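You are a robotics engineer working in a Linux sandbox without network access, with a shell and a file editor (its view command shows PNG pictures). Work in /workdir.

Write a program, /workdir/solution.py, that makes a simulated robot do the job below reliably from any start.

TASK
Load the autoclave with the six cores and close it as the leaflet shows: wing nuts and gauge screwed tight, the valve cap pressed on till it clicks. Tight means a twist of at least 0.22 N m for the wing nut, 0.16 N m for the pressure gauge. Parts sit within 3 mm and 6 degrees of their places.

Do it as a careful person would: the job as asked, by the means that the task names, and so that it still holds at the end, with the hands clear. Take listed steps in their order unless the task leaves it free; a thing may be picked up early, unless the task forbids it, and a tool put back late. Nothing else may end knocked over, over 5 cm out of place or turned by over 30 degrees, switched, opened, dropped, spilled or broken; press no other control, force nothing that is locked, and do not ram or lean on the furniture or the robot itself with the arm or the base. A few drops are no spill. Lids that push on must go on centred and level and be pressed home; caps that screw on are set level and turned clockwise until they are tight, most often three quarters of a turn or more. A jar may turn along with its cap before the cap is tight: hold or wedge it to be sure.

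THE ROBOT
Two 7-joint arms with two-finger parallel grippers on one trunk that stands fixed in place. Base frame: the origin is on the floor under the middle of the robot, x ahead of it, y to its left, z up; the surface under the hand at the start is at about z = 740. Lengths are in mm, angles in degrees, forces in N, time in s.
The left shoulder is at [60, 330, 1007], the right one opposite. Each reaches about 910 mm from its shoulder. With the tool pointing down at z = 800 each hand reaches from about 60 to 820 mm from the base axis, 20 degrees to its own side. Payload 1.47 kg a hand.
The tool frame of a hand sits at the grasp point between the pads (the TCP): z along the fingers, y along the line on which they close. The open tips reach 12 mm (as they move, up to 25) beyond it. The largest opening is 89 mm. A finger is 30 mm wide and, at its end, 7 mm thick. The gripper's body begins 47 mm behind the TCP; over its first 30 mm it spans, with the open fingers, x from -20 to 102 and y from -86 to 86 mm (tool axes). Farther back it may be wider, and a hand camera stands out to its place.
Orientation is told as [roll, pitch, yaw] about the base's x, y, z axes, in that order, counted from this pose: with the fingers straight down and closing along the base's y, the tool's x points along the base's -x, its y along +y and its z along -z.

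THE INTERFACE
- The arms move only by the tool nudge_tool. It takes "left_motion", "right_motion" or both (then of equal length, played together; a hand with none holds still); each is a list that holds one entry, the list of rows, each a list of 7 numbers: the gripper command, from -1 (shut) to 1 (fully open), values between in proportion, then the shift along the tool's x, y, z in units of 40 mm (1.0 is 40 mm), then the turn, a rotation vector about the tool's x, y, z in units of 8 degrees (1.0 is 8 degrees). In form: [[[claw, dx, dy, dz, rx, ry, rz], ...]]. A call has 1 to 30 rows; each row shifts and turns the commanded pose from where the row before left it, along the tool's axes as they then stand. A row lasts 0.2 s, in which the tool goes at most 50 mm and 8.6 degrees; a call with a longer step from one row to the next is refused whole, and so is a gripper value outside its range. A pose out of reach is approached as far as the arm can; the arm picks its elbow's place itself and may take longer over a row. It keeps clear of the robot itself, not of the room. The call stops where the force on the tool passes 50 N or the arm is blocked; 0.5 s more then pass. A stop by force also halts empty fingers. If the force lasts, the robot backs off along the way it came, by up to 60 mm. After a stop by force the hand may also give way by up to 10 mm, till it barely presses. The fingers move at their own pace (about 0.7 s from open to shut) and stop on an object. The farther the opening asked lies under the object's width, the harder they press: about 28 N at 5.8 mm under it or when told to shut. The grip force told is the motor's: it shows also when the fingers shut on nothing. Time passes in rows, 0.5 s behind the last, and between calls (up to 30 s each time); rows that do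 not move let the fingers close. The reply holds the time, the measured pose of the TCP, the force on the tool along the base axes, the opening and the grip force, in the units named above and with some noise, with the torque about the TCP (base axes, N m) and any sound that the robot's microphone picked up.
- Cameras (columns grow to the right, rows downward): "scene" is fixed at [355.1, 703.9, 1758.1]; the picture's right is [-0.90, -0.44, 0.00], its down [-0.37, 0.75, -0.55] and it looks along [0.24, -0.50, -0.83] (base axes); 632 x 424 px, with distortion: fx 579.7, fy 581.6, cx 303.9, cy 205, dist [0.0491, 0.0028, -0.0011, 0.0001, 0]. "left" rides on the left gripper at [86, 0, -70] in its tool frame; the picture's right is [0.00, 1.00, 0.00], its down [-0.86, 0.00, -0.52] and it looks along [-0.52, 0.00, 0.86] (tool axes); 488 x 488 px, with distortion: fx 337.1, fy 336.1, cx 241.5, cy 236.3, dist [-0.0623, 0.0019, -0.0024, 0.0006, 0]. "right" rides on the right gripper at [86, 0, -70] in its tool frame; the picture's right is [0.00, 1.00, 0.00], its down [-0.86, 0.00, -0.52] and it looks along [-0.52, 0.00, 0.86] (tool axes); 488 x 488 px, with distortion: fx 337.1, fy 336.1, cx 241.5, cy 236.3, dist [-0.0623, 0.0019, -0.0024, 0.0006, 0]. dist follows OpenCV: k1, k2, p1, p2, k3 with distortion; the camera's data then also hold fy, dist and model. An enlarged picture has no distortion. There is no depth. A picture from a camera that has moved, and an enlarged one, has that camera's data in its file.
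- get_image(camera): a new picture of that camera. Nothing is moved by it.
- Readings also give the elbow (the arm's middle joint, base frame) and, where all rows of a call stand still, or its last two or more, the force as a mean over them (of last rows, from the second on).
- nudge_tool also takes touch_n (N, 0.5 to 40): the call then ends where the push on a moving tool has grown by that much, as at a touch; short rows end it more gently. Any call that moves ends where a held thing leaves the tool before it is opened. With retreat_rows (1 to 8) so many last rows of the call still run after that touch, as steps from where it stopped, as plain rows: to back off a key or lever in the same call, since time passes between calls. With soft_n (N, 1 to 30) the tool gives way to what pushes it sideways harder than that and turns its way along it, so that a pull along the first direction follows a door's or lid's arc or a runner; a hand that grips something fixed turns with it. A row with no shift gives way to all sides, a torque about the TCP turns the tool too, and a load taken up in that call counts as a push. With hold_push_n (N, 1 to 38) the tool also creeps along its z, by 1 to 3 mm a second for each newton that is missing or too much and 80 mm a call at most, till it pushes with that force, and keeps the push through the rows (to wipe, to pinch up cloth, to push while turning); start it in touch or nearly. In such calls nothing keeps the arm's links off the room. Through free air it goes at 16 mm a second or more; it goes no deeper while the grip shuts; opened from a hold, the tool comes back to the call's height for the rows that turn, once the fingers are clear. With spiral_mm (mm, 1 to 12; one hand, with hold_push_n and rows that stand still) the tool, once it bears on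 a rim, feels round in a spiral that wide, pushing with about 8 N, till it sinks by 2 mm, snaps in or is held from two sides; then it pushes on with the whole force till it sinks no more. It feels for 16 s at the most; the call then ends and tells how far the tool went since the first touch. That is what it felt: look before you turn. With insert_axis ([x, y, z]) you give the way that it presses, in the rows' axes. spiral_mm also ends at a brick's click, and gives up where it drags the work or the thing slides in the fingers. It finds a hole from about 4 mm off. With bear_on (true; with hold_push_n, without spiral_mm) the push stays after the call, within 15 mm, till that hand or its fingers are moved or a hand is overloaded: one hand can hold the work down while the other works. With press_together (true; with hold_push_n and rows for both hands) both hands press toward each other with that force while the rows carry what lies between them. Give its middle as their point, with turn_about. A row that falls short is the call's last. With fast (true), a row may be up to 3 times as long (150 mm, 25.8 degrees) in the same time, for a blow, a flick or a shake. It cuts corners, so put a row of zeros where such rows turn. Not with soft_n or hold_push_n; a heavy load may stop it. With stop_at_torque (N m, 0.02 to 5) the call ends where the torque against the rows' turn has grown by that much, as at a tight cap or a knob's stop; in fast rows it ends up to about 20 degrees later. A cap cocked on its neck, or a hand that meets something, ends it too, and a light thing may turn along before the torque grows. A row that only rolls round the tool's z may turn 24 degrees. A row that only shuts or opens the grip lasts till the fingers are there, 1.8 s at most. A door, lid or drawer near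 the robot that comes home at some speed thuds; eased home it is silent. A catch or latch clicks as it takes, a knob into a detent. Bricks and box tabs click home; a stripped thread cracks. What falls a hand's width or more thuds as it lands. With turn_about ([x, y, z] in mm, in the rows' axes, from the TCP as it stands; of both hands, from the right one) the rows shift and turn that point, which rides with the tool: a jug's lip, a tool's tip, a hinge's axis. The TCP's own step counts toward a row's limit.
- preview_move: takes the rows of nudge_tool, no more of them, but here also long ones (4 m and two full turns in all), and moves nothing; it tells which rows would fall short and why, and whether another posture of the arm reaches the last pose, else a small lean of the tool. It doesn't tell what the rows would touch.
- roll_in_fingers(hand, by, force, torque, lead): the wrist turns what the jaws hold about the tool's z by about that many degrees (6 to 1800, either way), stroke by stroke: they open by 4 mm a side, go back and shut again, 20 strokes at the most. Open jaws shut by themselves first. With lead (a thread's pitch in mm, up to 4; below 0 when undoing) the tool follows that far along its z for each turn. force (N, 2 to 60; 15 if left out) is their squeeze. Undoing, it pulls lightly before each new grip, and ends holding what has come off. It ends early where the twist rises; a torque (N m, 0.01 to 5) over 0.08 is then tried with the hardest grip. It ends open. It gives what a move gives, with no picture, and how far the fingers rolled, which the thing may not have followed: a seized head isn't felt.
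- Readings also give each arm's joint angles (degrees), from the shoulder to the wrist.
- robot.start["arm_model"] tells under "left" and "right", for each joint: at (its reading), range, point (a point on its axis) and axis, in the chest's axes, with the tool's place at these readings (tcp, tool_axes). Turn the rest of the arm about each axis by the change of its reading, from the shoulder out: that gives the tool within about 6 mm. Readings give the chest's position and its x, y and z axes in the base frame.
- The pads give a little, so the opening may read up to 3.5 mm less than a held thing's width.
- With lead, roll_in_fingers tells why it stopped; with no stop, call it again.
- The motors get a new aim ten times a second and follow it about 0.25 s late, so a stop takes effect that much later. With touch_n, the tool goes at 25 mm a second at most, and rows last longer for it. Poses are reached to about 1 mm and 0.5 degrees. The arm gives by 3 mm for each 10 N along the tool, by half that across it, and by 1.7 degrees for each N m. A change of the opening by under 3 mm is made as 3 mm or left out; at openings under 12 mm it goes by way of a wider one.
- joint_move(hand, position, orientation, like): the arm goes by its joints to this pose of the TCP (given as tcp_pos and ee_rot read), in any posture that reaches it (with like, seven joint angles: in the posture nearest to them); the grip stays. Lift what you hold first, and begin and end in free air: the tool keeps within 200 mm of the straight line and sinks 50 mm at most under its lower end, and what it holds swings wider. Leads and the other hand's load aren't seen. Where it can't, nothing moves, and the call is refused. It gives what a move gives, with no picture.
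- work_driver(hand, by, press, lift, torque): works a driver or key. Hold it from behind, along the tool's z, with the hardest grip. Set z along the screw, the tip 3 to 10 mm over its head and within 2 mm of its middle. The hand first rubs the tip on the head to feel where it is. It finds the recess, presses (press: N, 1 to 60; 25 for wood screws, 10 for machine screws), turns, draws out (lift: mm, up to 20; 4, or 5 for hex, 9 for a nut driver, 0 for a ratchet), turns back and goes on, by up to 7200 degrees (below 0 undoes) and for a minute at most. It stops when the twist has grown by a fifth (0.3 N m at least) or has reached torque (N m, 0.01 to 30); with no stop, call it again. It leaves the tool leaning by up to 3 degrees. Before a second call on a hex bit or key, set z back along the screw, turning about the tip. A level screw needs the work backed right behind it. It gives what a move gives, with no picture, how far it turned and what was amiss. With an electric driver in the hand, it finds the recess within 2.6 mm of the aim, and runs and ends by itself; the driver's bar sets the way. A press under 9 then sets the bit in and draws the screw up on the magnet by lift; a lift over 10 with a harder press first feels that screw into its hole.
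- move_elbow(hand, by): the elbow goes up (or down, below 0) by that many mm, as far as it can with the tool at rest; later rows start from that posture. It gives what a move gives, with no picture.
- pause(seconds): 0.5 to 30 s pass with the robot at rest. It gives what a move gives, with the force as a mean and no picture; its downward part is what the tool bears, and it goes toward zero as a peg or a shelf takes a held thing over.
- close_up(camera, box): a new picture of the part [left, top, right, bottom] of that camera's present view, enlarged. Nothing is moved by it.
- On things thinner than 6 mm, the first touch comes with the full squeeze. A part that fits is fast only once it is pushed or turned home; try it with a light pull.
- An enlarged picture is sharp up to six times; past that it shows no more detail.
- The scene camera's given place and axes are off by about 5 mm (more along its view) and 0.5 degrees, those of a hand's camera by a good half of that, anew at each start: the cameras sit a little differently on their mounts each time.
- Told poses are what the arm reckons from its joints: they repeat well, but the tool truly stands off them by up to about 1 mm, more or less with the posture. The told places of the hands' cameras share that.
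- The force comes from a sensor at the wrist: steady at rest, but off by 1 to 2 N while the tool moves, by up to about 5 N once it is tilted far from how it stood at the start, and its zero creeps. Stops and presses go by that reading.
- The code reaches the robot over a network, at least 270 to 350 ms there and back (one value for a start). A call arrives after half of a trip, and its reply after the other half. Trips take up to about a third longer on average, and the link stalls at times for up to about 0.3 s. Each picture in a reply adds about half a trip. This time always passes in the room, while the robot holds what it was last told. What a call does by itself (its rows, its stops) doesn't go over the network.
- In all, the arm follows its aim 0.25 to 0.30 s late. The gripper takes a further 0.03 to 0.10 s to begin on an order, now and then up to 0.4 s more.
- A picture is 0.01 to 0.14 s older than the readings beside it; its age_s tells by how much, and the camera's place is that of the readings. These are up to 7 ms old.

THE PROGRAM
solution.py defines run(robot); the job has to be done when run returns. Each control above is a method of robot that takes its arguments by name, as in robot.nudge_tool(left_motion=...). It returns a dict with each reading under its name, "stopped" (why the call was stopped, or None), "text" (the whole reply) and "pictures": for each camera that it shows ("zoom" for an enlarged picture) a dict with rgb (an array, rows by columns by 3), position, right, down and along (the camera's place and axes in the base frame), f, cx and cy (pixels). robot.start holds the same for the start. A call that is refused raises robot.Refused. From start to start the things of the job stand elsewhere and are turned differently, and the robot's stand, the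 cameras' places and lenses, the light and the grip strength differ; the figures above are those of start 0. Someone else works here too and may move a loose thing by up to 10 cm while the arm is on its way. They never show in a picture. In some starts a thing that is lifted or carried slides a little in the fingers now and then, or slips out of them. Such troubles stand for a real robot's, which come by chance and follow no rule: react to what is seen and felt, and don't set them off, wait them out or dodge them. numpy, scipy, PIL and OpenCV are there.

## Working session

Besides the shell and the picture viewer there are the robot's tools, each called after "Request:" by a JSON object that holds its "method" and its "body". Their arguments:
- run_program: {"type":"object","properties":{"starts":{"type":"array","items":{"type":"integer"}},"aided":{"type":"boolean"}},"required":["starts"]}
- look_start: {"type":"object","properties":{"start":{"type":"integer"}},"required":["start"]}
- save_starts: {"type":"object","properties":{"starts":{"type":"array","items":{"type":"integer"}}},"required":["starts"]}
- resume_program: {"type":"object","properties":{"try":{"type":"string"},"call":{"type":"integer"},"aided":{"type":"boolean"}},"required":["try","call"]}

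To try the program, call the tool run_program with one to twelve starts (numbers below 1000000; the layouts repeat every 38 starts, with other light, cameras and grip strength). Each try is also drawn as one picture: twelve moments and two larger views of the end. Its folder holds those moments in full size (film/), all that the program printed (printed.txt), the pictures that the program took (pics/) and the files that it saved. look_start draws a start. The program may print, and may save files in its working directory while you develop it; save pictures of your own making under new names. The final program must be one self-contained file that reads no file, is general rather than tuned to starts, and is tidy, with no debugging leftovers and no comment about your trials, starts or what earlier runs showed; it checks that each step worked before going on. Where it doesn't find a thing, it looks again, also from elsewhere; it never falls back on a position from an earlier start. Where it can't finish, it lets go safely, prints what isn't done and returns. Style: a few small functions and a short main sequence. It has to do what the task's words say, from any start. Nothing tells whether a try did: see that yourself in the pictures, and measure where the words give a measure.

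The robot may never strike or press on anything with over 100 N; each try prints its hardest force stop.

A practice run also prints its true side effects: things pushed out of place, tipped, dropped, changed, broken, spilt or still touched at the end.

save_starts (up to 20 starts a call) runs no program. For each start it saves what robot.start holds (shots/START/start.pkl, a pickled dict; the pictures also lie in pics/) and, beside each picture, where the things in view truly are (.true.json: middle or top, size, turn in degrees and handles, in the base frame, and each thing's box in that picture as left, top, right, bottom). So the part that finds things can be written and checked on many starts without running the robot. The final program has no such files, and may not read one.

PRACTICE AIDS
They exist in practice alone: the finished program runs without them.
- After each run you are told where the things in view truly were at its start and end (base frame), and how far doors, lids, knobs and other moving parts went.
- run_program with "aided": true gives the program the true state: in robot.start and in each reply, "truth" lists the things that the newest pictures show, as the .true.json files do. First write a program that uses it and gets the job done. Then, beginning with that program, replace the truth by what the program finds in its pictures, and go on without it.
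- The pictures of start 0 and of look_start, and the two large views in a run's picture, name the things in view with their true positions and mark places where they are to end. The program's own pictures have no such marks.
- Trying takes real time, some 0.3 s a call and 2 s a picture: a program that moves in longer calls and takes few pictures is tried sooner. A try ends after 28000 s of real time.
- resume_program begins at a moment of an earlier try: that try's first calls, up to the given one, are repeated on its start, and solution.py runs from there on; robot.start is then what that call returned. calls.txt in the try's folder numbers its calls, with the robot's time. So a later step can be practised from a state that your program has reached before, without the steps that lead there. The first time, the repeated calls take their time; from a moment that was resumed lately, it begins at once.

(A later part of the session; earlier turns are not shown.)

```bash
cd /workdir; cat src/d_fit.py src/e_parts.py src/f_room.py
```

```text
# ---------------------------------------------------------------- shapes, and fitting them to pictures

def circle(radius, z, at=(0, 0), count=48):
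    return polar(radius, np.arange(count) * 360 / count, z) + [at[0], at[1], 0]


def lathe(*profile, at=(0, 0), count=48):
    return np.vstack([circle(radius, z, at, count) for radius, z in profile])


def block(xs, ys, zs):
    return np.array(list(product(xs, ys, zs)), float)


class Shape:
    """Convex solids, given by their corners, and closed lines that show on them."""

    def __init__(self, solids, rims=()):
        self.solids, self.rims = list(solids), list(rims)
        self.faces = [np.unique(ConvexHull(solid).equations.round(4), axis=0) for solid in self.solids]
        self.corners = np.vstack(self.solids)
        self.middle = (self.corners.min(0) + self.corners.max(0)) / 2
        self.radius = np.linalg.norm(self.corners - self.middle, axis=1).max()

    def hides(self, eye, points, margin):
        hidden = np.zeros(len(points), bool)
        for faces in self.faces:
            near = faces[:, :3] @ eye + faces[:, 3] - margin
            far = points @ faces[:, :3].T + faces[:, 3] - margin
            cut = near / np.where(np.abs(near - far) < 1e-9, 1e-9, near - far)
            enters = np.where((near > 0) & (far <= 0), cut, 0).max(1)
            leaves = np.where((near <= 0) & (far > 0), cut, 1).min(1)
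            hidden |= ~((near > 0) & (far > 0)).any(1) & (enters < leaves)
        return hidden

    def outline(self, view, frame):
        """Visible edge points in the shape's own axes, and the edges' normals in the picture."""
        loops = [solid[cv2.convexHull(view.project(apply(frame, solid)).astype(np.float32), returnPoints=False)[:, 0]]
                 for solid in self.solids] + self.rims
        points, normals = [], []
        for loop in loops:
            loop = np.vstack([loop, loop[:1]])
            steps = np.diff(view.project(apply(frame, loop)), axis=0)
            lengths = np.linalg.norm(steps, axis=1) + 1e-9
            run = np.append(0, np.cumsum(lengths))
            marks = np.arange(2, run[-1], max(4, run[-1] / 250))
            index = np.searchsorted(run, marks) - 1
            points.append(loop[index] + np.diff(loop, axis=0)[index] * ((marks - run[index]) / lengths[index])[:, None])
            normals.append(steps[index, ::-1] * [1, -1] / lengths[index, None])
        points, normals = np.vstack(points), np.vstack(normals)
        placed = apply(frame, points)
        pixels = view.project(placed)
        shown = ((pixels > 3) & (pixels < np.array(view.rgb.shape[1::-1]) - 4)).all(1)
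        for shape, where, margin in [(self, frame, -0.15)] + [(*blocker, 0.8) for blocker in view.blockers]:
            back = inverse(where)
            shown &= ~shape.hides(apply(back, view.camera[:3, 3]), apply(back, placed), margin)
        return points[shown], normals[shown]


def nearest_edges(image, pixels, normals, reach):
    """Offset along each normal of the best edge within reach, and whether there is one."""
    offsets = np.arange(-np.ceil(reach) - 1, np.ceil(reach) + 1.1, 0.5)
    grid = (pixels[:, None] + offsets[:, None] * normals[:, None]).astype(np.float32)
    profile = cv2.remap(image, grid[..., 0], grid[..., 1], cv2.INTER_LINEAR, borderMode=cv2.BORDER_REPLICATE)
    slope = np.linalg.norm(np.atleast_3d(profile[:, 2:] - profile[:, :-2]), axis=2)
    before, here, after = slope[:, :-2], slope[:, 1:-1], slope[:, 2:]
    peaks = here * (here > before) * (here >= after) * (here > 2.5) * np.exp(-(offsets[2:-2] / reach) ** 2)
    best = np.arange(len(pixels)), peaks.argmax(1)
    bend = np.minimum(before[best] - 2 * here[best] + after[best], -1e-6)
    return offsets[2:-2][best[1]] + 0.25 * (before[best] - after[best]) / bend, peaks[best] > 0


def nudged(frame, change, centre=np.zeros(3), axes=np.eye(3)):
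    """The frame shifted, and turned about one of its points, along the given axes."""
    point = apply(frame, centre)
    return pose(point + axes @ change[:3], turn(axes @ change[3:6])) @ pose(-point) @ frame


def fit(views, shape, frame, spread, reach=3.0, axes=np.eye(3), arm=None):
    """Moves the shape onto the edges in the views; with an arm, that hand's camera mount is fitted too.

    Spread is how far the pose may be off (x, y, z and turns about them), reach how far edges are sought, in mm.
    Returns the pose and the share of the outline that lies on edges.
    """
    spread = np.array(list(spread) + [3, 3, 3, 0.3, 0.3, 0.3] * (arm is not None), float)
    change, share = np.zeros(len(spread)), 0.0

    def place(values):
        if arm:
            arm.mount = pose(values[6:9], turn(values[9:]))
        return nudged(frame, values, shape.middle, axes)

    for scope in np.geomspace(reach, 0.3, 9):
        where, found, total = place(change), [], 0
        for view in views:
            points, normals = shape.outline(view, where)
            total += len(points)
            if len(points):
                scale = view.scale(apply(where, shape.middle))
                pixels = view.project(apply(where, points))
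                offset, seen = nearest_edges(view.rgb, pixels, normals, max(2, scope * scale))
                goal = (pixels * normals).sum(1) + offset
                found.append((view, points[seen], normals[seen], goal[seen], max(0.7, 0.12 * scale, scope * scale / 3)))
        if total < 20:
            return frame, 0.0

        def misses(values):
            where = place(values)
            return np.concatenate([((view.project(apply(where, points)) * normals).sum(1) - goal) / width
                                   for view, points, normals, goal, width in found])

        miss = misses(change)
        slopes = np.column_stack([(misses(change + step) - miss) / 0.01 for step in 0.01 * np.eye(len(change))])
        for _ in range(3):
            weighted = slopes.T * (0.25 / (1 + miss ** 2))
            step = np.linalg.solve(weighted @ slopes + np.diag(spread ** -2), -weighted @ miss - change / spread ** 2)
            change, miss = change + step, miss + slopes @ step
        share = np.sum(np.abs(miss) < 1.5) / total
    return place(change), share


def match(view, kind, point, reach):
    """Resting poses of a kind within reach of the point, each with how well it suits the colours, the best first."""
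    cell, size = 1 + (reach > 150 or kind.shape.radius > 50), kind.shape.radius
    half, eye = int((1.2 * size + 12) / cell), view.camera[:3, 3]
    span, middle = half + reach // cell, np.append(point[:2], TABLE + kind.level)
    seen = {colour: view.plan(colour, middle - [span * cell, span * cell, 0], (2 * span + 1,) * 2, cell)
            for colour in set(kind.colours)}
    found = []
    for rest in kind.rests[::3 if reach > 150 and len(kind.rests) > 12 else 1]:
        frame = pose(np.append(point[:2] - apply(rest, kind.shape.middle)[:2], TABLE)) @ rest
        layers = sorted(zip([apply(frame, solid) for solid in kind.shape.solids], kind.colours), key=lambda layer: layer[0][:, 2].max())
        stencil = np.full((2 * half + 1,) * 2, BARE, np.uint8)
        for corners, colour in layers + [(apply(frame, hole), BARE) for hole in kind.holes]:
            fill(stencil, (eye + (corners - eye) * (middle[2] - eye[2]) / (corners[:, 2:] - eye[2]) - middle) / cell + half, colour)
        score = weights = 0
        for colour, image in seen.items():
            inside = (stencil == colour).astype(np.float32)
            if inside.sum() * cell ** 2 > 40:
                band = cv2.dilate(inside, disc(6 / cell)) - inside
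                weight = inside.sum() ** 0.5
                score = score + weight * cv2.matchTemplate(image, inside / inside.sum() - band / band.sum(), cv2.TM_CCORR)
                weights += weight
        score /= weights
        for peak in np.argwhere((score > 0.3) & (score == cv2.dilate(score, disc(14 / cell)))):
            found.append((score[tuple(peak)], pose([*(peak * cell - reach // cell * cell), 0]) @ frame))
    return sorted(found, key=lambda entry: -entry[0])


# ---------------------------------------------------------------- the parts; each stands on z = 0 as it is to be fitted

STUDS = [polar(66, 45 + 90 * k) for k in range(4)]
RINGS = [polar(28.5, 120 * k) for k in range(3)]
VALVE = polar(36, 0)
WING = [(6.5, 2.2), (12, 2.8), (18.9, 12), (18.9, 18.8), (17.3, 21.5), (12, 21.9), (10.4, 20.3), (6.5, 12)]
ROUND = range(0, 360, 15)


def fingers(width):
    half, tip = width / 2, tip_reach(width)
    solids = [block((-15, 15), (half, half + 7), (tip - 41, tip)),
              block((-8.5, 8.5), (half, half + 13.5), (tip - 41, tip - 9.5)),
              np.vstack([block((-14, 14), (half, half + 24), [tip - 41]), block((-14, 14), (0, half + 52), [tip - 70])])]
    return Shape(solids + [solid * [1, -1, 1] for solid in solids])


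def ring_lines(z):
    return [circle(radius, z, at) for at in RINGS for radius in (15.5, 17.3)]


def standing(period=1, step=15):
    return [spin(yaw) for yaw in range(0, period, step)]


def lying(height, period=360, step=15):
    return [spin(yaw) @ pose([0, 0, height], turn([90, 0, 0])) for yaw in range(0, period, step)]


class Grip:
    """Ways to hold a part such that the jaws close on a line of it, as tool poses in the part's axes."""

    def __init__(self, line, width, yaws, tilts, shifts, depths, axes=np.eye(3)):
        self.line, self.width = np.linspace(*np.array(line, float), 25), width
        self.tools = np.array([pose(self.line[12], axes @ pointing(yaw, tilt)) @ pose([shift, 0, depth - tip_reach(width)])
                               for yaw, tilt, shift, depth in product(yaws, tilts, shifts, depths)])

    def bite(self, tools):
        """The share of the line that lies well between the pads."""
        local = (self.line - tools[:, None, :3, 3]) @ tools[:, :3, :3]
        inside = (np.abs(local[..., 0]) < 13) & (local[..., 2] < tip_reach(self.width) - 1)
        return inside.mean(1)


class Kind:
    """A sort of part: its shape and colours, how it may lie about, and how it may be held."""

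    def __init__(self, name, shape, colours, level, rests, turns, grips, holes=(), drop=2.5):
        self.name, self.shape, self.colours, self.level, self.rests = name, shape, colours, level, rests
        self.turns, self.grips, self.holes, self.drop = np.array([spin(yaw) for yaw in turns]), grips, holes, drop


def axis(top, bottom, at=(0, 0)):
    return [(*at, top), (*at, bottom)]


POT = Shape([lathe((78, -12), (78, -0.5), (77.5, 0), count=96)]
            + [lathe((3.8, 0), (3.8, 31), (2.6, 33), at=at, count=16) for at in STUDS],
            [circle(77.75, -0.2, count=96), circle(48.2, 3, count=96)])
WALL = Shape([np.vstack([polar(radius, [15 * k, 15 * k + 15], z) for radius in radii for z in (-100, top)])
              for k in range(24) for radii, top in (((48.4, 51), 3), ((51, 78), 0))] + POT.solids[1:])
FOOT = Shape([block((-85, 85), (-85, 85), (-100, -84)), block((-10, 16), (-110, 110), (-100, -91)),
              block((85, 500), (-59, -43), (-100, -82)), lathe((49, -100), (49, -80))])

FLANGE = Kind("pot", Shape(POT.solids[:1]), [GREY], 100, [pose([0, 0, 100])], [0], [])
LEANS = (-20, -10, 0, 10, 20, 30)
ASKEW = tuple(side * tilt for side in (-1, 1) for tilt in (32, 45, 55, 70, 90, 110, 125, 140))
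CARRIER = Kind("carrier", Shape([lathe((46.5, 0), (46.5, 4), count=72), lathe((7, 4), (7, 34), count=24),
                                 lathe((4, 34), (4, 76), (2.3, 78), count=16)], ring_lines(7)),
               [GREY] * 3, 4, standing(120), (0, 120, 240), [Grip(axis(76, 50), 8, range(0, 120, 15), LEANS, [0], [10])])
SHELF = Kind("shelf", Shape([lathe((46.5, 0), (46.5, 3), count=72), lathe((7.5, 3), (7.5, 28), count=24)],
                            ring_lines(6) + [circle(4.5, 28, count=24)]),
             [BRASS] * 2, 3, standing(120), (0, 120, 240), [Grip(axis(28, 12), 15, range(0, 120, 15), LEANS, [0], [6])])
CORE = Kind("core", Shape([lathe((13.2, 0), (14, 0.8), (14, 23.2), (13.2, 24))], [circle(13.7, 23.7)]),
            [GREY], 14, standing() + lying(14, 180, 30), ROUND,
            [Grip(axis(23.5, 11), 28, [0], (-16, -10, 0, 10, 16, 25), (-11, -6, 0, 6, 11), (0.5, 8)),
             Grip(axis(23, 1), 28, [0], ASKEW, [0], [6])], drop=18)
SEAL = Kind("seal", Shape([lathe((58, 0), (59, 1), (59, 7), (58, 8), count=96)], [circle(52.3, 8, count=96)]),
            [RED], 5, standing(), ROUND, [Grip(axis(8, 0, (0, 54.3)), 9, (0, 180), (-8, 0, 8), [0], [2.5])],
            holes=[circle(52, 5)], drop=6)
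LID = Kind("lid", Shape([lathe((60.4, 0), (60.4, 6), count=96), lathe((11, 6), (11, 32), count=24),
                         lathe((5, 32), (5, 39), (3.8, 41), count=16), lathe((7, 6), (7, 11), at=VALVE, count=16),
                         lathe((3, 11), (3, 26), at=VALVE, count=12)]
                        + [lathe((11.5, 0), (11.5, 6), at=at, count=24) for at in STUDS],
                        [circle(4.8, 6, at, 24) for at in STUDS]),
           [GREY] * 3 + [BRASS] * 2 + [GREY] * 4, 6, standing(360, 10), [0], [Grip(axis(32, 12), 22, ROUND, LEANS, [0], [7])])
WASHER = Kind("washer", Shape([lathe((9.7, 0), (10.5, 0.8), (10.5, 4.2), (9.7, 5))], [circle(4.9, 5, count=24), circle(9.7, 5)]),
              [GREY], 18, [pose([0, 0, 15]), np.eye(4)], ROUND, [Grip(axis(5, -4), 21, [0], (-10, 0, 10, 20), (-6, 0, 6), [5])],
              holes=[circle(4.3, 5)], drop=12)
NUT = Kind("wing nut", Shape([lathe((7.4, 0), (8, 0.6), (8, 11.4), (7.4, 12), count=32)]
                             + [np.array([(side * x, y, z) for x, z in WING for y in (-2, 2)]) for side in (-1, 1)]),
           [BRASS] * 3, 9, lying(8) + standing(180), (0, 180),
           [Grip(axis(18.8, 12), 37.8, [90], (-15, 0, 15) + ASKEW, (-11, -7, 0, 7, 11), (4, 9)),
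            Grip([(-12, 0, 11), (12, 0, 11)], 22, (0, 180), [0], (-6, 0, 6), [6], turn([90, 0, 0]))]
           + [Grip([(0.7 * side, 0, 13), (-1.3 * side, 0, 16)], 34.6, (90, 270), (-55, -40, -22, 0, 22, 40, 55), (-8, 0, 8), [6],
                   turn([0, 34 * side, 0]) @ turn([90, 0, 0])) for side in (-1, 1)], drop=1.5)
GAUGE = Kind("gauge", Shape([lathe((10, 0), (10.5, 0.5), (10.5, 12.5), (5, 15), count=32), lathe((4.5, 15), (4.5, 22), count=16),
                             apply(pose([0, 0, 46], turn([90, 0, 0])), lathe((23.5, -11), (25, -9.5), (25, 9.5), (23.5, 11)))]),
             [BRASS, BRASS, GREY], 16, lying(11) + standing(180), (0, 180),
             [Grip([(0, -9.5, 46), (0, 9.5, 46)], 50, [90], (-20, 0, 20) + ASKEW, (-6, 0, 6), [10], turn([0, roll, 0]))
              for roll in (0, -18, 18, -36, 36)], drop=0.5)
CAP = Kind("valve cap", Shape([lathe((11, 0), (11, 14)), lathe((11, 14), (11, 24), (9, 26))], [circle(9, 26)]),
           [GREY, RED], 20, standing() + lying(11, 360, 30), ROUND,
           [Grip(axis(24, 8), 22, [0], (-30, -20, -10, 0, 10, 20, 30, 45), (-7, 0, 7), (0, 5)), Grip(axis(24, 2), 22, [0], ASKEW, [0], [6])])
ANY_TURN = np.array(standing(360, 7))
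KINDS = [CARRIER, SHELF, CORE, SEAL, LID, WASHER, NUT, GAUGE, CAP]  #D


# ---------------------------------------------------------------- the bench, and keeping clear of what is on it

CORNER, CELLS = np.array([150, -750, TABLE]), (950, 1500)
BOARD, CLUTTER, SKY = TABLE + 8, TABLE + 26, TABLE + 78


def lattice(xs, ys, zs):
    return block(*[np.linspace(*span, int(abs(span[1] - span[0]) / 7) + 2) if np.ndim(span) else [span]
                   for span in (xs, ys, zs)])


def hand_points(*widths):
    """Points on the outside of the hand at these openings, in the tool's axes."""
    parts = [lattice((-22, 22), (0, 52), -47), lattice((22, 102), (0, 24), -55), lattice((-57, -22), (0, 38), -75)]
    for width in widths:
        half, tip = width / 2, tip_reach(width)
        parts += [lattice((-15, 15), (half, half + 7), (tip - 40, tip)), lattice((-8.5, 8.5), half + 13.5, (tip - 40, tip - 9.5))]
        for back in np.arange(40, 70, 3):
            wide = 12.5 if back < 51 else 6.5
            parts.append(lattice((-wide, wide), half + np.interp(back, [40, 49, 56.5, 65, 70], [14, 25, 33.5, 50, 55]), tip - back))
    return np.vstack(parts + [part * [1, -1, 1] for part in parts] + [lathe(*[(48, z) for z in range(-290, -89, 20)], count=16)])


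def heights(things):
    """A map of how high these things stand, a cell to the mm."""
    image = np.full(CELLS, TABLE, np.float32)
    for solid in sorted((apply(frame, solid) for shape, frame in things for solid in shape.solids), key=lambda s: s[:, 2].max()):
        fill(image, solid - CORNER, solid[:, 2].max())
    return image


def clearance(relief):
    """A map of how far it is to the nearest thing that stands on the bench."""
    return cv2.distanceTransform(np.uint8(relief == TABLE), cv2.DIST_L2, 5)


def under(image, points):
    """What a map holds below each point."""
    cells = np.clip(np.round(points[..., :2] - CORNER[:2]).astype(int), 0, np.array(CELLS) - 1)
    return image[cells[..., 0], cells[..., 1]]


def gaps(relief, frames, points):
    """For each pose, how far the points could still sink."""
    frames = np.reshape(frames, (-1, 4, 4))
    placed = points @ frames[:, :3, :3].transpose(0, 2, 1) + frames[:, None, :3, 3]
    return (placed[..., 2] - under(relief, placed)).min(1)


class Bench:
    """What is known of the bench: the pot, what is fitted to it, and where other things lie."""

    def __init__(self, robot):
        self.robot, self.arms = robot, [Arm(robot, "left"), Arm(robot, "right")]
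        self.pot, self.fitted, self.working = None, [], self.arms[1]
        self.dice, self.doubt, self.near = np.random.default_rng(0), 0, None
        self.forget()

    def forget(self):
        self.views, self.spent, self.ground = [], [], np.full(CELLS, CLUTTER, np.float32)
        self.bulky = np.zeros(CELLS, bool)

    def things(self):
        if self.pot is None:
            return []
        return [(WALL, self.pot), (FOOT, self.pot)] + [(shape, self.pot @ frame) for shape, frame in self.fitted]

    def note(self, view):
        """Marks what a view shows to be bare bench or board. What is left in large patches is leaflet, wall or floor."""
        self.ground[(view.plan(WOOD, CORNER, CELLS) > 0.6) & (self.ground > BOARD)] = BOARD
        self.ground[view.plan(BARE, CORNER, CELLS) > 0.6] = TABLE
        covered = np.uint8((self.ground > BOARD) & (heights(self.things()) == TABLE))
        covered = cv2.morphologyEx(covered, cv2.MORPH_CLOSE, np.ones((9, 9)))
        dense = cv2.blur(np.float32(covered), (260, 100)) > 0.88
        self.bulky = (cv2.dilate(np.uint8(dense), np.ones((100, 260))) & covered) > 0

    def relief(self, margin, floor=TABLE, without=None):
        """How high things stand, grown sideways by a margin. The leaflet and the wall rise steeply behind the pot."""
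        ground = self.ground.copy()
        if without:
            own = cv2.dilate(heights([without]), disc(5)) > TABLE
            ground[own & (ground > BOARD)] = TABLE if apply(without[1], without[0].corners)[:, 2].min() < TABLE + 5 else BOARD
        ground = cv2.morphologyEx(ground, cv2.MORPH_OPEN, disc(2))
        behind = int(self.pot[0, 3] + 150 - CORNER[0])
        ground[behind:] = np.maximum(ground[behind:], TABLE + 1.5 * np.cumsum((self.bulky & (ground > BOARD))[behind:], axis=0))
        return np.maximum(floor, cv2.dilate(np.maximum(ground, heights(self.things())), disc(margin)))

    def nearest(self, point):
        return min(self.arms, key=lambda arm: np.linalg.norm(arm.shoulder - point))

    def use(self, arm):
        """Parks the other arm, if it was at work."""
        other, self.working = self.working, arm
        if other is not arm:
            other.park()


def glide(bench, arm, goal, load=np.zeros((0, 3))):
    """Takes the hand, with the points of its load, over everything to the goal or to just above it."""
    bench.use(arm)
    if np.abs(arm.joints - arm.solve(arm.pose)[0][0]).max() > 75:
        log("UNWIND", arm.joints, arm.solve(arm.pose))  #D
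        arm.park()
    relief = bench.relief(14, SKY)
    points = np.vstack([hand_points(*np.linspace(0, max(arm.opening, arm.width), 3)), load])
    path = arm.arc(goal)
    for _ in range(8):
        level = path[:, 2, 3] + np.maximum(0, 12 - gaps(relief, path, points))
        level = np.maximum.reduce([level, np.append(level[1:], 0), np.append(0, level[:-1])])
        path[:, 2, 3] = np.minimum(np.maximum.accumulate(level), np.maximum.accumulate(level[::-1])[::-1])
        far = np.flatnonzero(arm.solve(path)[1][1:-1] < -20) + 1
        if not len(far):
            break
        path[far, :2, 3] += 0.015 * (arm.shoulder[:2] - path[far, :2, 3])
    last = raised(goal, max(0, 12 - gaps(relief, goal, points)[0]))
    if arm.move(*path, last, step=45, twist=8.4):
        show(arm, f"BLOCKED {arm.joints}")  #D
        raise Trouble("the hand's move was cut short")
```

```bash
cd /workdir; cat src/g_find.py src/i_steps.py src/x_dev.py src/y9.py
```

```text
# ---------------------------------------------------------------- looking

def middle(kind, frame):
    return apply(frame, kind.shape.middle)


def choose_view(bench, arm, point, distance, wrists, tilt, leans=(0, 12, -12, 25, -25, 38)):
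    """The first viewpoint, by lean and wrist angle, that the arm reaches and from which nothing hides the point."""
    frames = np.array([viewpoint(arm, point, distance + extra, wrist, tilt, lean)
                       for extra in (0, 50) for lean in leans for wrist in wrists])
    merit = np.minimum(arm.solve(frames)[1], 3) - 0.01 * np.arange(len(frames))
    if bench.pot is not None:
        merit += np.minimum(0, gaps(bench.relief(14, SKY), frames, hand_points(89)) - 12) / 3
        eyes, around = (frames @ CAMERA)[:, :3, 3], circle(12, 4, count=12) + point
        for shape, frame in bench.things():
            merit -= [20 * shape.hides(apply(inverse(frame), eye), apply(inverse(frame), around), 0).mean() for eye in eyes]
    return frames[merit.argmax()]


def watch(bench, arm, point, distance, radius=None, wrists=(180, 130, 230, 85, 275), tilt=31, **options):
    """Takes the open hand to a viewpoint and returns the view; with the usual tilt it looks straight down."""
    arm.opening = 89
    glide(bench, arm, choose_view(bench, arm, point, distance, wrists, tilt, **options))
    arm.move(rest=1)
    return snap(arm, point, radius, bench.things())


def look_from_afar(bench, arm, frame, point=None, radius=None):
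    """The view from a pose high over the bench, in a list that is empty if the arm can't go there."""
    bench.use(arm)
    try:
        arm.travel(frame)
    except bench.robot.Refused as refusal:
        log("refused", desc(frame), refusal)  #D
        return []
    arm.grip(89)
    return [snap(arm, point, radius, bench.things())]


def survey(bench, wander=0):
    """Looks down on the whole bench anew, from places that lie up to so far off the usual ones."""
    views = []
    for arm in bench.arms:
        for x, y in ((400, 430), (640, 450), (800, 200), (600, 130), (410, 130)):
            point = np.array([x, y * np.sign(arm.shoulder[1]), TABLE]) + polar(wander, bench.dice.uniform(0, 360))
            views += look_from_afar(bench, arm, choose_view(bench, arm, point, 380, (180, 130, 230), 31))
    bench.forget()
    bench.views = views
    for view in views:
        bench.note(view)


def find_pot(bench):
    """Finds the pot, and fits each camera's mount by looking at it from all round."""
    for attempt in range(3):
        survey(bench, 50 * attempt)
        matches = sorted([(score, frame, view) for view in bench.views for score, frame in match(view, FLANGE, view.camera[:3, 3], 200)],
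                         key=lambda entry: -entry[0])
        fits = [fit([view], POT, frame, (10, 10, 0.1, 0.1, 0.1, 5), 15) for _, frame, view in matches[:10]]
        pot, share = max(fits, key=lambda entry: entry[1], default=(None, 0))
        log("pot", share, pot is not None and desc(pot))  #D
        if share > 0.5:
            break
    else:
        raise Lost("the pot is not to be seen")
    for arm in bench.arms[::-1]:
        views = []
        for distance, wrist, tilt in ((250, 70, 19), (230, 120, 0), (220, 180, 40), (300, 180, 12), (230, 240, 0), (250, 290, 19)):
            frame = choose_view(bench, arm, pot[:3, 3], distance, [wrist], tilt)
            views += look_from_afar(bench, arm, frame, pot[:3, 3], 120)
        pot, share = fit(views, POT, pot, (5, 5, 0.01, 0.05, 0.05, 5), 8, arm=arm)
        log("calibrated", arm.name, desc(pot), share, desc(arm.mount))  #D
    bench.pot = pot


def guesses(bench, kind):
    """Where the survey shows something like this kind of part, the likeliest place first."""
    matches = [(score, middle(kind, frame)) for view in bench.views for score, frame in match(view, kind, view.camera[:3, 3], 290)]
    taken = heights(bench.things()) > TABLE + 40
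    points, known = [], [point for owner, point in bench.spent if owner in (kind, None)]
    for score, point in sorted(matches, key=lambda entry: 0.4 * under(bench.bulky, entry[1]) - entry[0]):
        near = np.linalg.norm((point - bench.nearest(point).shoulder)[:2]) < 900 and abs(point[1]) < 660
        if near and not under(taken, point) and all(np.linalg.norm((point - other)[:2]) > 25 + kind.shape.radius / 2 for other in known + points):
            points.append(point)
    return points


def best_fit(views, kind, frames):
    """The best fit from these resting poses, unless a clearly better one has the part tipped or propped up."""
    frame, share = max((fit(views, kind.shape, frame, (3, 3, 3, 0.3, 0.3, 12), 5) for frame in frames), key=lambda entry: entry[1])
    if share > 0.78:
        return frame, share
    changes = [np.zeros(6), *(15 * np.eye(6)[3:5]), *(-15 * np.eye(6)[3:5]), 8 * np.eye(6)[2]]
    fits = [fit(views, kind.shape, nudged(start, change, kind.shape.middle), (3, 3, 4, 12, 12, 12), 5)
            for start in frames[:2] + [frame] for change in changes]
    log("    level", desc(frame), share, "loose", [round(float(x[1]), 2) for x in fits])  #D
    return max([(frame, share)] + [entry for entry in fits if entry[1] > share + 0.1], key=lambda entry: entry[1])


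def inspect(bench, kind, point):
    """Looks closely for a part round the point; returns its pose, or None."""
    for _ in range(2):
        arm = bench.nearest(point)
        above = watch(bench, arm, np.append(point[:2], TABLE), 240)
        bench.note(above)
        matches = [(score - np.linalg.norm((middle(kind, frame) - point)[:2]) / 600 - 0.3 * under(bench.bulky, middle(kind, frame)), frame)
                   for score, frame in match(above, kind, point, 120)]
        score, frame = max(matches, key=lambda entry: entry[0], default=(0, None))
        log("inspect", kind.name, point, "score", round(score, 2), frame is not None and desc(frame))  #D
        if score < 0.25:
            drawn(above, name="none_" + kind.name)  #D
            return None
        point, before = middle(kind, frame), point
        if np.linalg.norm((point - before)[:2]) < 50:
            break
    frames = [frame for _, frame in sorted(matches, key=lambda entry: -entry[0]) if np.linalg.norm(middle(kind, frame) - point) < 20]
    views = [above, watch(bench, arm, point, 170 + kind.shape.radius, kind.shape.radius + 25, (120, 240, 180, 80, 280), -4)]
    frame, share = best_fit(views, kind, frames[:8])
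    log("  fit", desc(frame), round(share, 2))  #D
    drawn(views[1], (kind.shape, frame), name="look_" + kind.name)  #D
    return frame if share > 0.45 else None


def find(bench, kind, near=None):
    """The pose of a loose part of this kind. It is sought near the given point first."""
    for attempt in range(4):
        if attempt:
            survey(bench, 40 * attempt)
        for point in [near] * (near is not None and attempt == 0) + guesses(bench, kind)[:3 + attempt]:
            frame = inspect(bench, kind, point)
            if frame is not None:
                return frame
            bench.spent.append((kind, point))
    raise Lost(f"no loose {kind.name} is to be seen")


def refit_pot(bench, arm, *blockers):
    """Sees where exactly the pot stands, as reckoned from the arm's present posture."""
    view = snap(arm, bench.pot[:3, 3], 100, list(blockers) + bench.things()[2:])
    pot, share = fit([view], POT, bench.pot, (1, 1, 0.3, 0.05, 0.05, 0.3), 2.5)
    log("  pot", desc(pot), round(share, 2))  #D
    if share > 0.35:
        bench.pot = pot


# ---------------------------------------------------------------- fastening

Thread = namedtuple("Thread", "pitch home tips thickness opening torque")
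THREADS = {NUT: Thread(1.25, 19, 16, 4, 48, 0.4), GAUGE: Thread(1.5, 40, 40, 22, 64, 0.34)}


def overhead(bench, point):
    """The arm that reaches the point from the most nearly upright, and its pose there at the end of a stroke."""
    options = []
    for arm, lean in product(bench.arms, (0, 1.5, 3, 5)):
        bearing = heading(point - arm.shoulder)
        end = pose(point, turn(polar(lean, bearing - 90)) @ pointing(bearing + 90)) @ pose([0, 0, -tip_reach(4)])
        options.append((min(arm.solve(end)[1][0], -6) - 2 * lean + (arm is bench.working), arm, end))
    return max(options, key=lambda option: option[0])[1:]


def tighten(arm, limit, torque):
    """Creeps round by up to so many degrees; tells whether the twist, read at rest, got this high."""
    while limit > 0:
        before = arm.aim
        if arm.move(before @ spin(25), twist=1, stop_at_torque=max(0.05, torque - max(0, arm.torque[2]))):
            show(arm, "    creep")  #D
            for _ in range(4):
                arm.move(arm.aim @ spin(1), rest=2)
                log("    twist", round(torque, 2), arm.torque, arm.width)  #D
                if arm.torque[2] >= torque:
                    return True
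        limit -= max(4, wrap(heading(before[:3, 1]) - heading(arm.aim[:3, 1])))
        log("    crept", round(limit), arm.torque, arm.width)  #D
    return False


def screw(bench, kind, seat, tight):
    """Turns a part by its flat faces, half a turn at a time, until it is nearly home or tight. Its seat follows."""
    thread = THREADS[kind]
    arm, end = overhead(bench, apply(bench.pot @ seat, [0, 0, thread.tips]))
    left, arm.opening = wrap(heading((bench.pot @ seat)[:3, 0]) - heading(end[:3, 1]), 180) + 90, thread.opening
    glide(bench, arm, end @ spin(-left))
    if lower(arm, end @ spin(-left)) > 3:
        raise Trouble(f"the hand does not get down to the {kind.name}")
    rubs = False
    for _ in range(24):
        start, zero = arm.aim, arm.torque[2]
        arm.grip(0)
        if abs(arm.width - thread.thickness) > 2.5:
            raise Trouble(f"the jaws have missed the {kind.name}")
        free = min(left, (seat[2, 3] - thread.home) / thread.pitch * 360 - 60)
        if free > 5 and not rubs:
            rubs = arm.move(start @ spin(free / 2), start @ spin(free), twist=12, stop_at_torque=0.12)
            done = not tight and (rubs or free < left)
        else:
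            done = not tight or tighten(arm, left - 10, zero + thread.torque)
        stroke = wrap(heading(start[:3, 1]) - heading(arm.aim[:3, 1]) - 90) + 90
        sunk = min(thread.pitch * stroke / 360, seat[2, 3] - thread.home)
        seat[:], left, arm.opening = raised(seat, -sunk) @ spin(-stroke), left - stroke, thread.opening
        show(arm, f"  stroke {stroke:.0f} z {seat[2, 3]:.2f}")  #D
        if done:
            log("  screwed", kind.name, tight, desc(seat), "to go", round((seat[2, 3] - thread.home) / thread.pitch * 360))  #D
            arm.move(arm.aim, raised(arm.aim, 40), step=10)
            return
        end, back = raised(end, -sunk), 180 * (left < 40)
        arm.move(arm.aim, *[end @ spin(-left - back * share) for share in (0, 0.5, 1)], twist=23.5)
        left += back
    raise Trouble(f"the {kind.name} does not get tight")


def press(bench, kind, seat):
    """Presses the cap home with the shut finger tips, which keep clear of the gauge."""
    frame, heard = bench.pot @ seat, "".join(arm.heard for arm in bench.arms)
    outward = heading(frame[:3, 3] - bench.pot[:3, 3])
    top = apply(frame, [0, 0, 23 + tip_reach(0)]) + polar(7, outward)
    tools = np.array([pose(top, pointing(outward + yaw)) for yaw in (0, 180)])
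    _, arm, tool = min(((cost, arm, tool) for arm in bench.arms for cost, tool in zip(strain(arm, tools, np.ones(2, bool)), tools)),
                       key=lambda option: option[0])
    arm.opening, arm.heard = 0, heard
    glide(bench, arm, tool)
    if not 0.5 < lower(arm, tool) < 7:
        raise Trouble(f"the {kind.name} is not felt on the valve")
    zero = arm.force[2]
    for _ in range(14):
        arm.move(raised(arm.aim, -2), step=1, rest=2)
        show(arm, "  press")  #D
        clicked = "snap" in arm.heard or "click" in arm.heard
        if arm.force[2] - zero > (15 if clicked else 36):
            break
    arm.move(raised(arm.aim, 60), step=10)
    if not clicked:
        raise Trouble(f"the {kind.name} has not clicked")


# ---------------------------------------------------------------- the steps

def check(bench, kind, goal):
    """The pose, in the pot's axes, in which the part is seen at its goal, or None if it does not sit there."""
    arm, seat = bench.working, inverse(bench.pot) @ goal
    for leans, wrists in (((16, -16, 26, 0), (180, 130, 230)), ((-14, 5, 14), (100, 260, 140, 220))):
        view = watch(bench, arm, middle(kind, goal), 230, kind.shape.radius + 40 * (kind is CORE) + 15, wrists, leans=leans)
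        refit_pot(bench, arm, (kind.shape, goal))
        goal = bench.pot @ seat
        starts = goal @ np.array(standing(180) if kind in THREADS else standing())
        frame, share = max((fit([view], kind.shape, start, (2, 2, 0.03, 0.05, 0.05, 5), 4) for start in starts), key=lambda entry: entry[1])
        log("  check", kind.name, desc(frame), "goal", desc(goal), round(share, 2))  #D
        drawn(view, (kind.shape, frame), name="check_" + kind.name)  #D
        if kind is CORE:
            refit_tray(bench, view, frame)
        if share > 0.4 and apart(frame, goal) < 3.2:
            return inverse(bench.pot) @ pose([*frame[:2, 3], goal[2, 3]]) @ spin(heading(frame[:3, 0]))
    return None


def refit_tray(bench, view, core):
    """Follows the tray that was put in last, which a core may have nudged."""
    shape, seat = [entry for entry in bench.fitted if entry[0] is not CORE.shape][-1]
    view.blockers = [entry for entry in view.blockers if entry[0] is not shape] + [(CORE.shape, core)]
    frame, share = fit([view], shape, bench.pot @ seat, (1, 1, 0.03, 0.05, 0.05, 2), 2)
    log("  tray", desc(seat), "->", desc(inverse(bench.pot) @ frame), round(share, 2), "core in tray", apply(inverse(frame), core[:3, 3]))  #D
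    if share > 0.5:
        seat[:] = inverse(bench.pot) @ frame


def persist(step, bench, kind, *details):
    """Repeats a step that runs into trouble, each time a little differently."""
    bench.doubt, bench.near = 0, None
    while True:
        try:
            return step(bench, kind, *details)
        except Trouble as trouble:
            log("TROUBLE", trouble)  #D
            bench.doubt, bench.near = bench.doubt + 0.3, bench.working.pose[:3, 3]
            let_go(bench.working)
            if bench.doubt > 1.3: raise Lost(trouble)  #D
            if bench.doubt > 3:
                raise Lost(trouble) from None


def install(bench, kind, seats):
    """Fetches a part and sets it on one of the seats. These and the pose returned are in the pot's axes."""
    for _ in range(5):
        goal, seated = carry(bench, kind, find(bench, kind, bench.near), bench.pot @ seats)
        bench.near = middle(kind, goal)
        seat = check(bench, kind, goal) if seated else None
        if seat is not None:
            bench.fitted.append((kind.shape, seat))
            keep(bench)  #D
            return seat
    raise Trouble(f"the {kind.name} does not go into its place")


def load_tray(bench, kind, seat, level):
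    """Puts a tray into the pot and a core into each of its rings. Returns the tray's pose."""
    tray = persist(install, bench, kind, seat @ kind.turns)
    for ring in RINGS:
        persist(install, bench, CORE, tray @ pose(ring + level * UP) @ ANY_TURN)
    return tray


def assemble(bench):
    find_pot(bench)
    carrier = load_tray(bench, CARRIER, pose(-80 * UP), 4)
    load_tray(bench, SHELF, pose([*carrier[:2, 3], -46]), 3)
    persist(install, bench, SEAL, SEAL.turns)
    persist(install, bench, LID, pose(8 * UP) @ spin(-90) @ LID.turns)
    for stud in STUDS:
        persist(install, bench, WASHER, pose(stud + 14 * UP) @ ANY_TURN)
    nuts = []
    for stud in STUDS:
        nuts.append(persist(install, bench, NUT, pose(stud + 26.5 * UP) @ ANY_TURN))
        persist(screw, bench, NUT, nuts[-1], False)
    for nut in nuts[::2] + nuts[1::2]:
        persist(screw, bench, NUT, nut, True)
    persist(screw, bench, GAUGE, persist(install, bench, GAUGE, pose(44.5 * UP) @ ANY_TURN), True)
    persist(press, bench, CAP, persist(install, bench, CAP, pose(polar(36, -90, 20.5)) @ ANY_TURN))


import pickle,os,glob,json,time
LOG=open('log.txt','w');SHOT=[0];ROB=[None]
np.set_printoptions(precision=2,suppress=True,linewidth=200)
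def log(*a): print(f'{ROB[0].n if ROB[0] else 0:4d}',*[round(x,2) if isinstance(x,float) else x for x in a],file=LOG,flush=True)
def desc(T):
    return f"[{T[0,3]:.1f} {T[1,3]:.1f} {T[2,3]:.1f} sl{slant(T):.1f}@{heading(T[:3,2]):.0f} hx{heading(T[:3,0]):.1f}]"
def show(a,t=''):
    log(t,a.name,desc(a.pose),'err',a.pose[:3,3]-a.aim[:3,3],'w',a.width,'F',a.force,'T',a.torque,*[l[:300].replace("the force on the tool changed by as much as was asked; the commanded pose now lies on the row's line, as far along as the tool got",'TOUCH') for l in a.text.split('\n') if not l.startswith(('left_','right_','chest','left joints','right joints','stops so far'))])
class Counted:
    """counts calls, keeps the last reply"""
    def __init__(s,robot):
        s.r=robot;s.n=0;s.start=dict(robot.start);s.Refused=robot.Refused;s.last=robot.start;ROB[0]=s
        if 'arm_model' not in s.start: s.start['arm_model']=pickle.load(open('/workdir/shots/0/start.pkl','rb'))['arm_model']
    def __getattr__(s,k):
        def f(**kw):
            s.n+=1;r=getattr(s.r,k)(**kw);s.last=r
            for l in r['text'].split('\n'):
                if any(w in l for w in ('sound','heard','thud','click','crack','left the','slip')): log('   !!',l[:200])
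            return r
        return f
def drawn(v,*sf,name=None):
    im=v.rgb.astype(np.uint8).copy()
    for s,f in sf:
        for u in v.project(apply(f,s.outline(v,f)[0])): cv2.circle(im,tuple(np.round(u*16).astype(int).tolist()),12,(0,255,0),-1,cv2.LINE_AA,4)
    n=f'{ROB[0].n:04d}_{name}'.replace(' ','');cv2.putText(im,n,(5,22),0,.7,(255,255,0),2)
    cv2.imwrite(n+'.jpg',im[...,::-1])
def truths(robot,*names):
    for t in robot.last.get('truth',[]):
        if not names or any(n in t['name'] for n in names): log('   truth',t['name'],t['centre'],t['yaw'],t['tilt'],t['foot_top_z'])
def keep(bench,name='bench'):
    """state for resumed experiments"""
    pickle.dump(dict(pot=bench.pot,fitted=[([k.name for k in KINDS if k.shape is s][0],f) for s,f in bench.fitted],ground=bench.ground.astype(np.uint16),bulky=bench.bulky,working=bench.working.name,
        arms=[(a.mount,a.tint,a.opening,a.aim) for a in bench.arms]),open(f'{name}{ROB[0].n}.pkl','wb'))
def restore(bench,path):
    D=pickle.load(open(path,'rb'));bench.pot=D['pot'];bench.fitted=[({k.name:k for k in KINDS}[n].shape,f) for n,f in D['fitted']]
    bench.ground=D['ground'].astype(np.float32);bench.bulky=D['bulky'];bench.working=[a for a in bench.arms if a.name==D['working']][0]
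    for a,x in zip(bench.arms,D['arms']): a.mount,a.tint,a.opening,a.aim=x


def run(robot):
    robot=Counted(robot);bench=Bench(robot)
    try:
        assemble(bench)
    except Lost as e:
        log('LOST',e);print('LOST',e)
    bench.use(bench.arms[0] if bench.working is bench.arms[1] else bench.arms[1])
```

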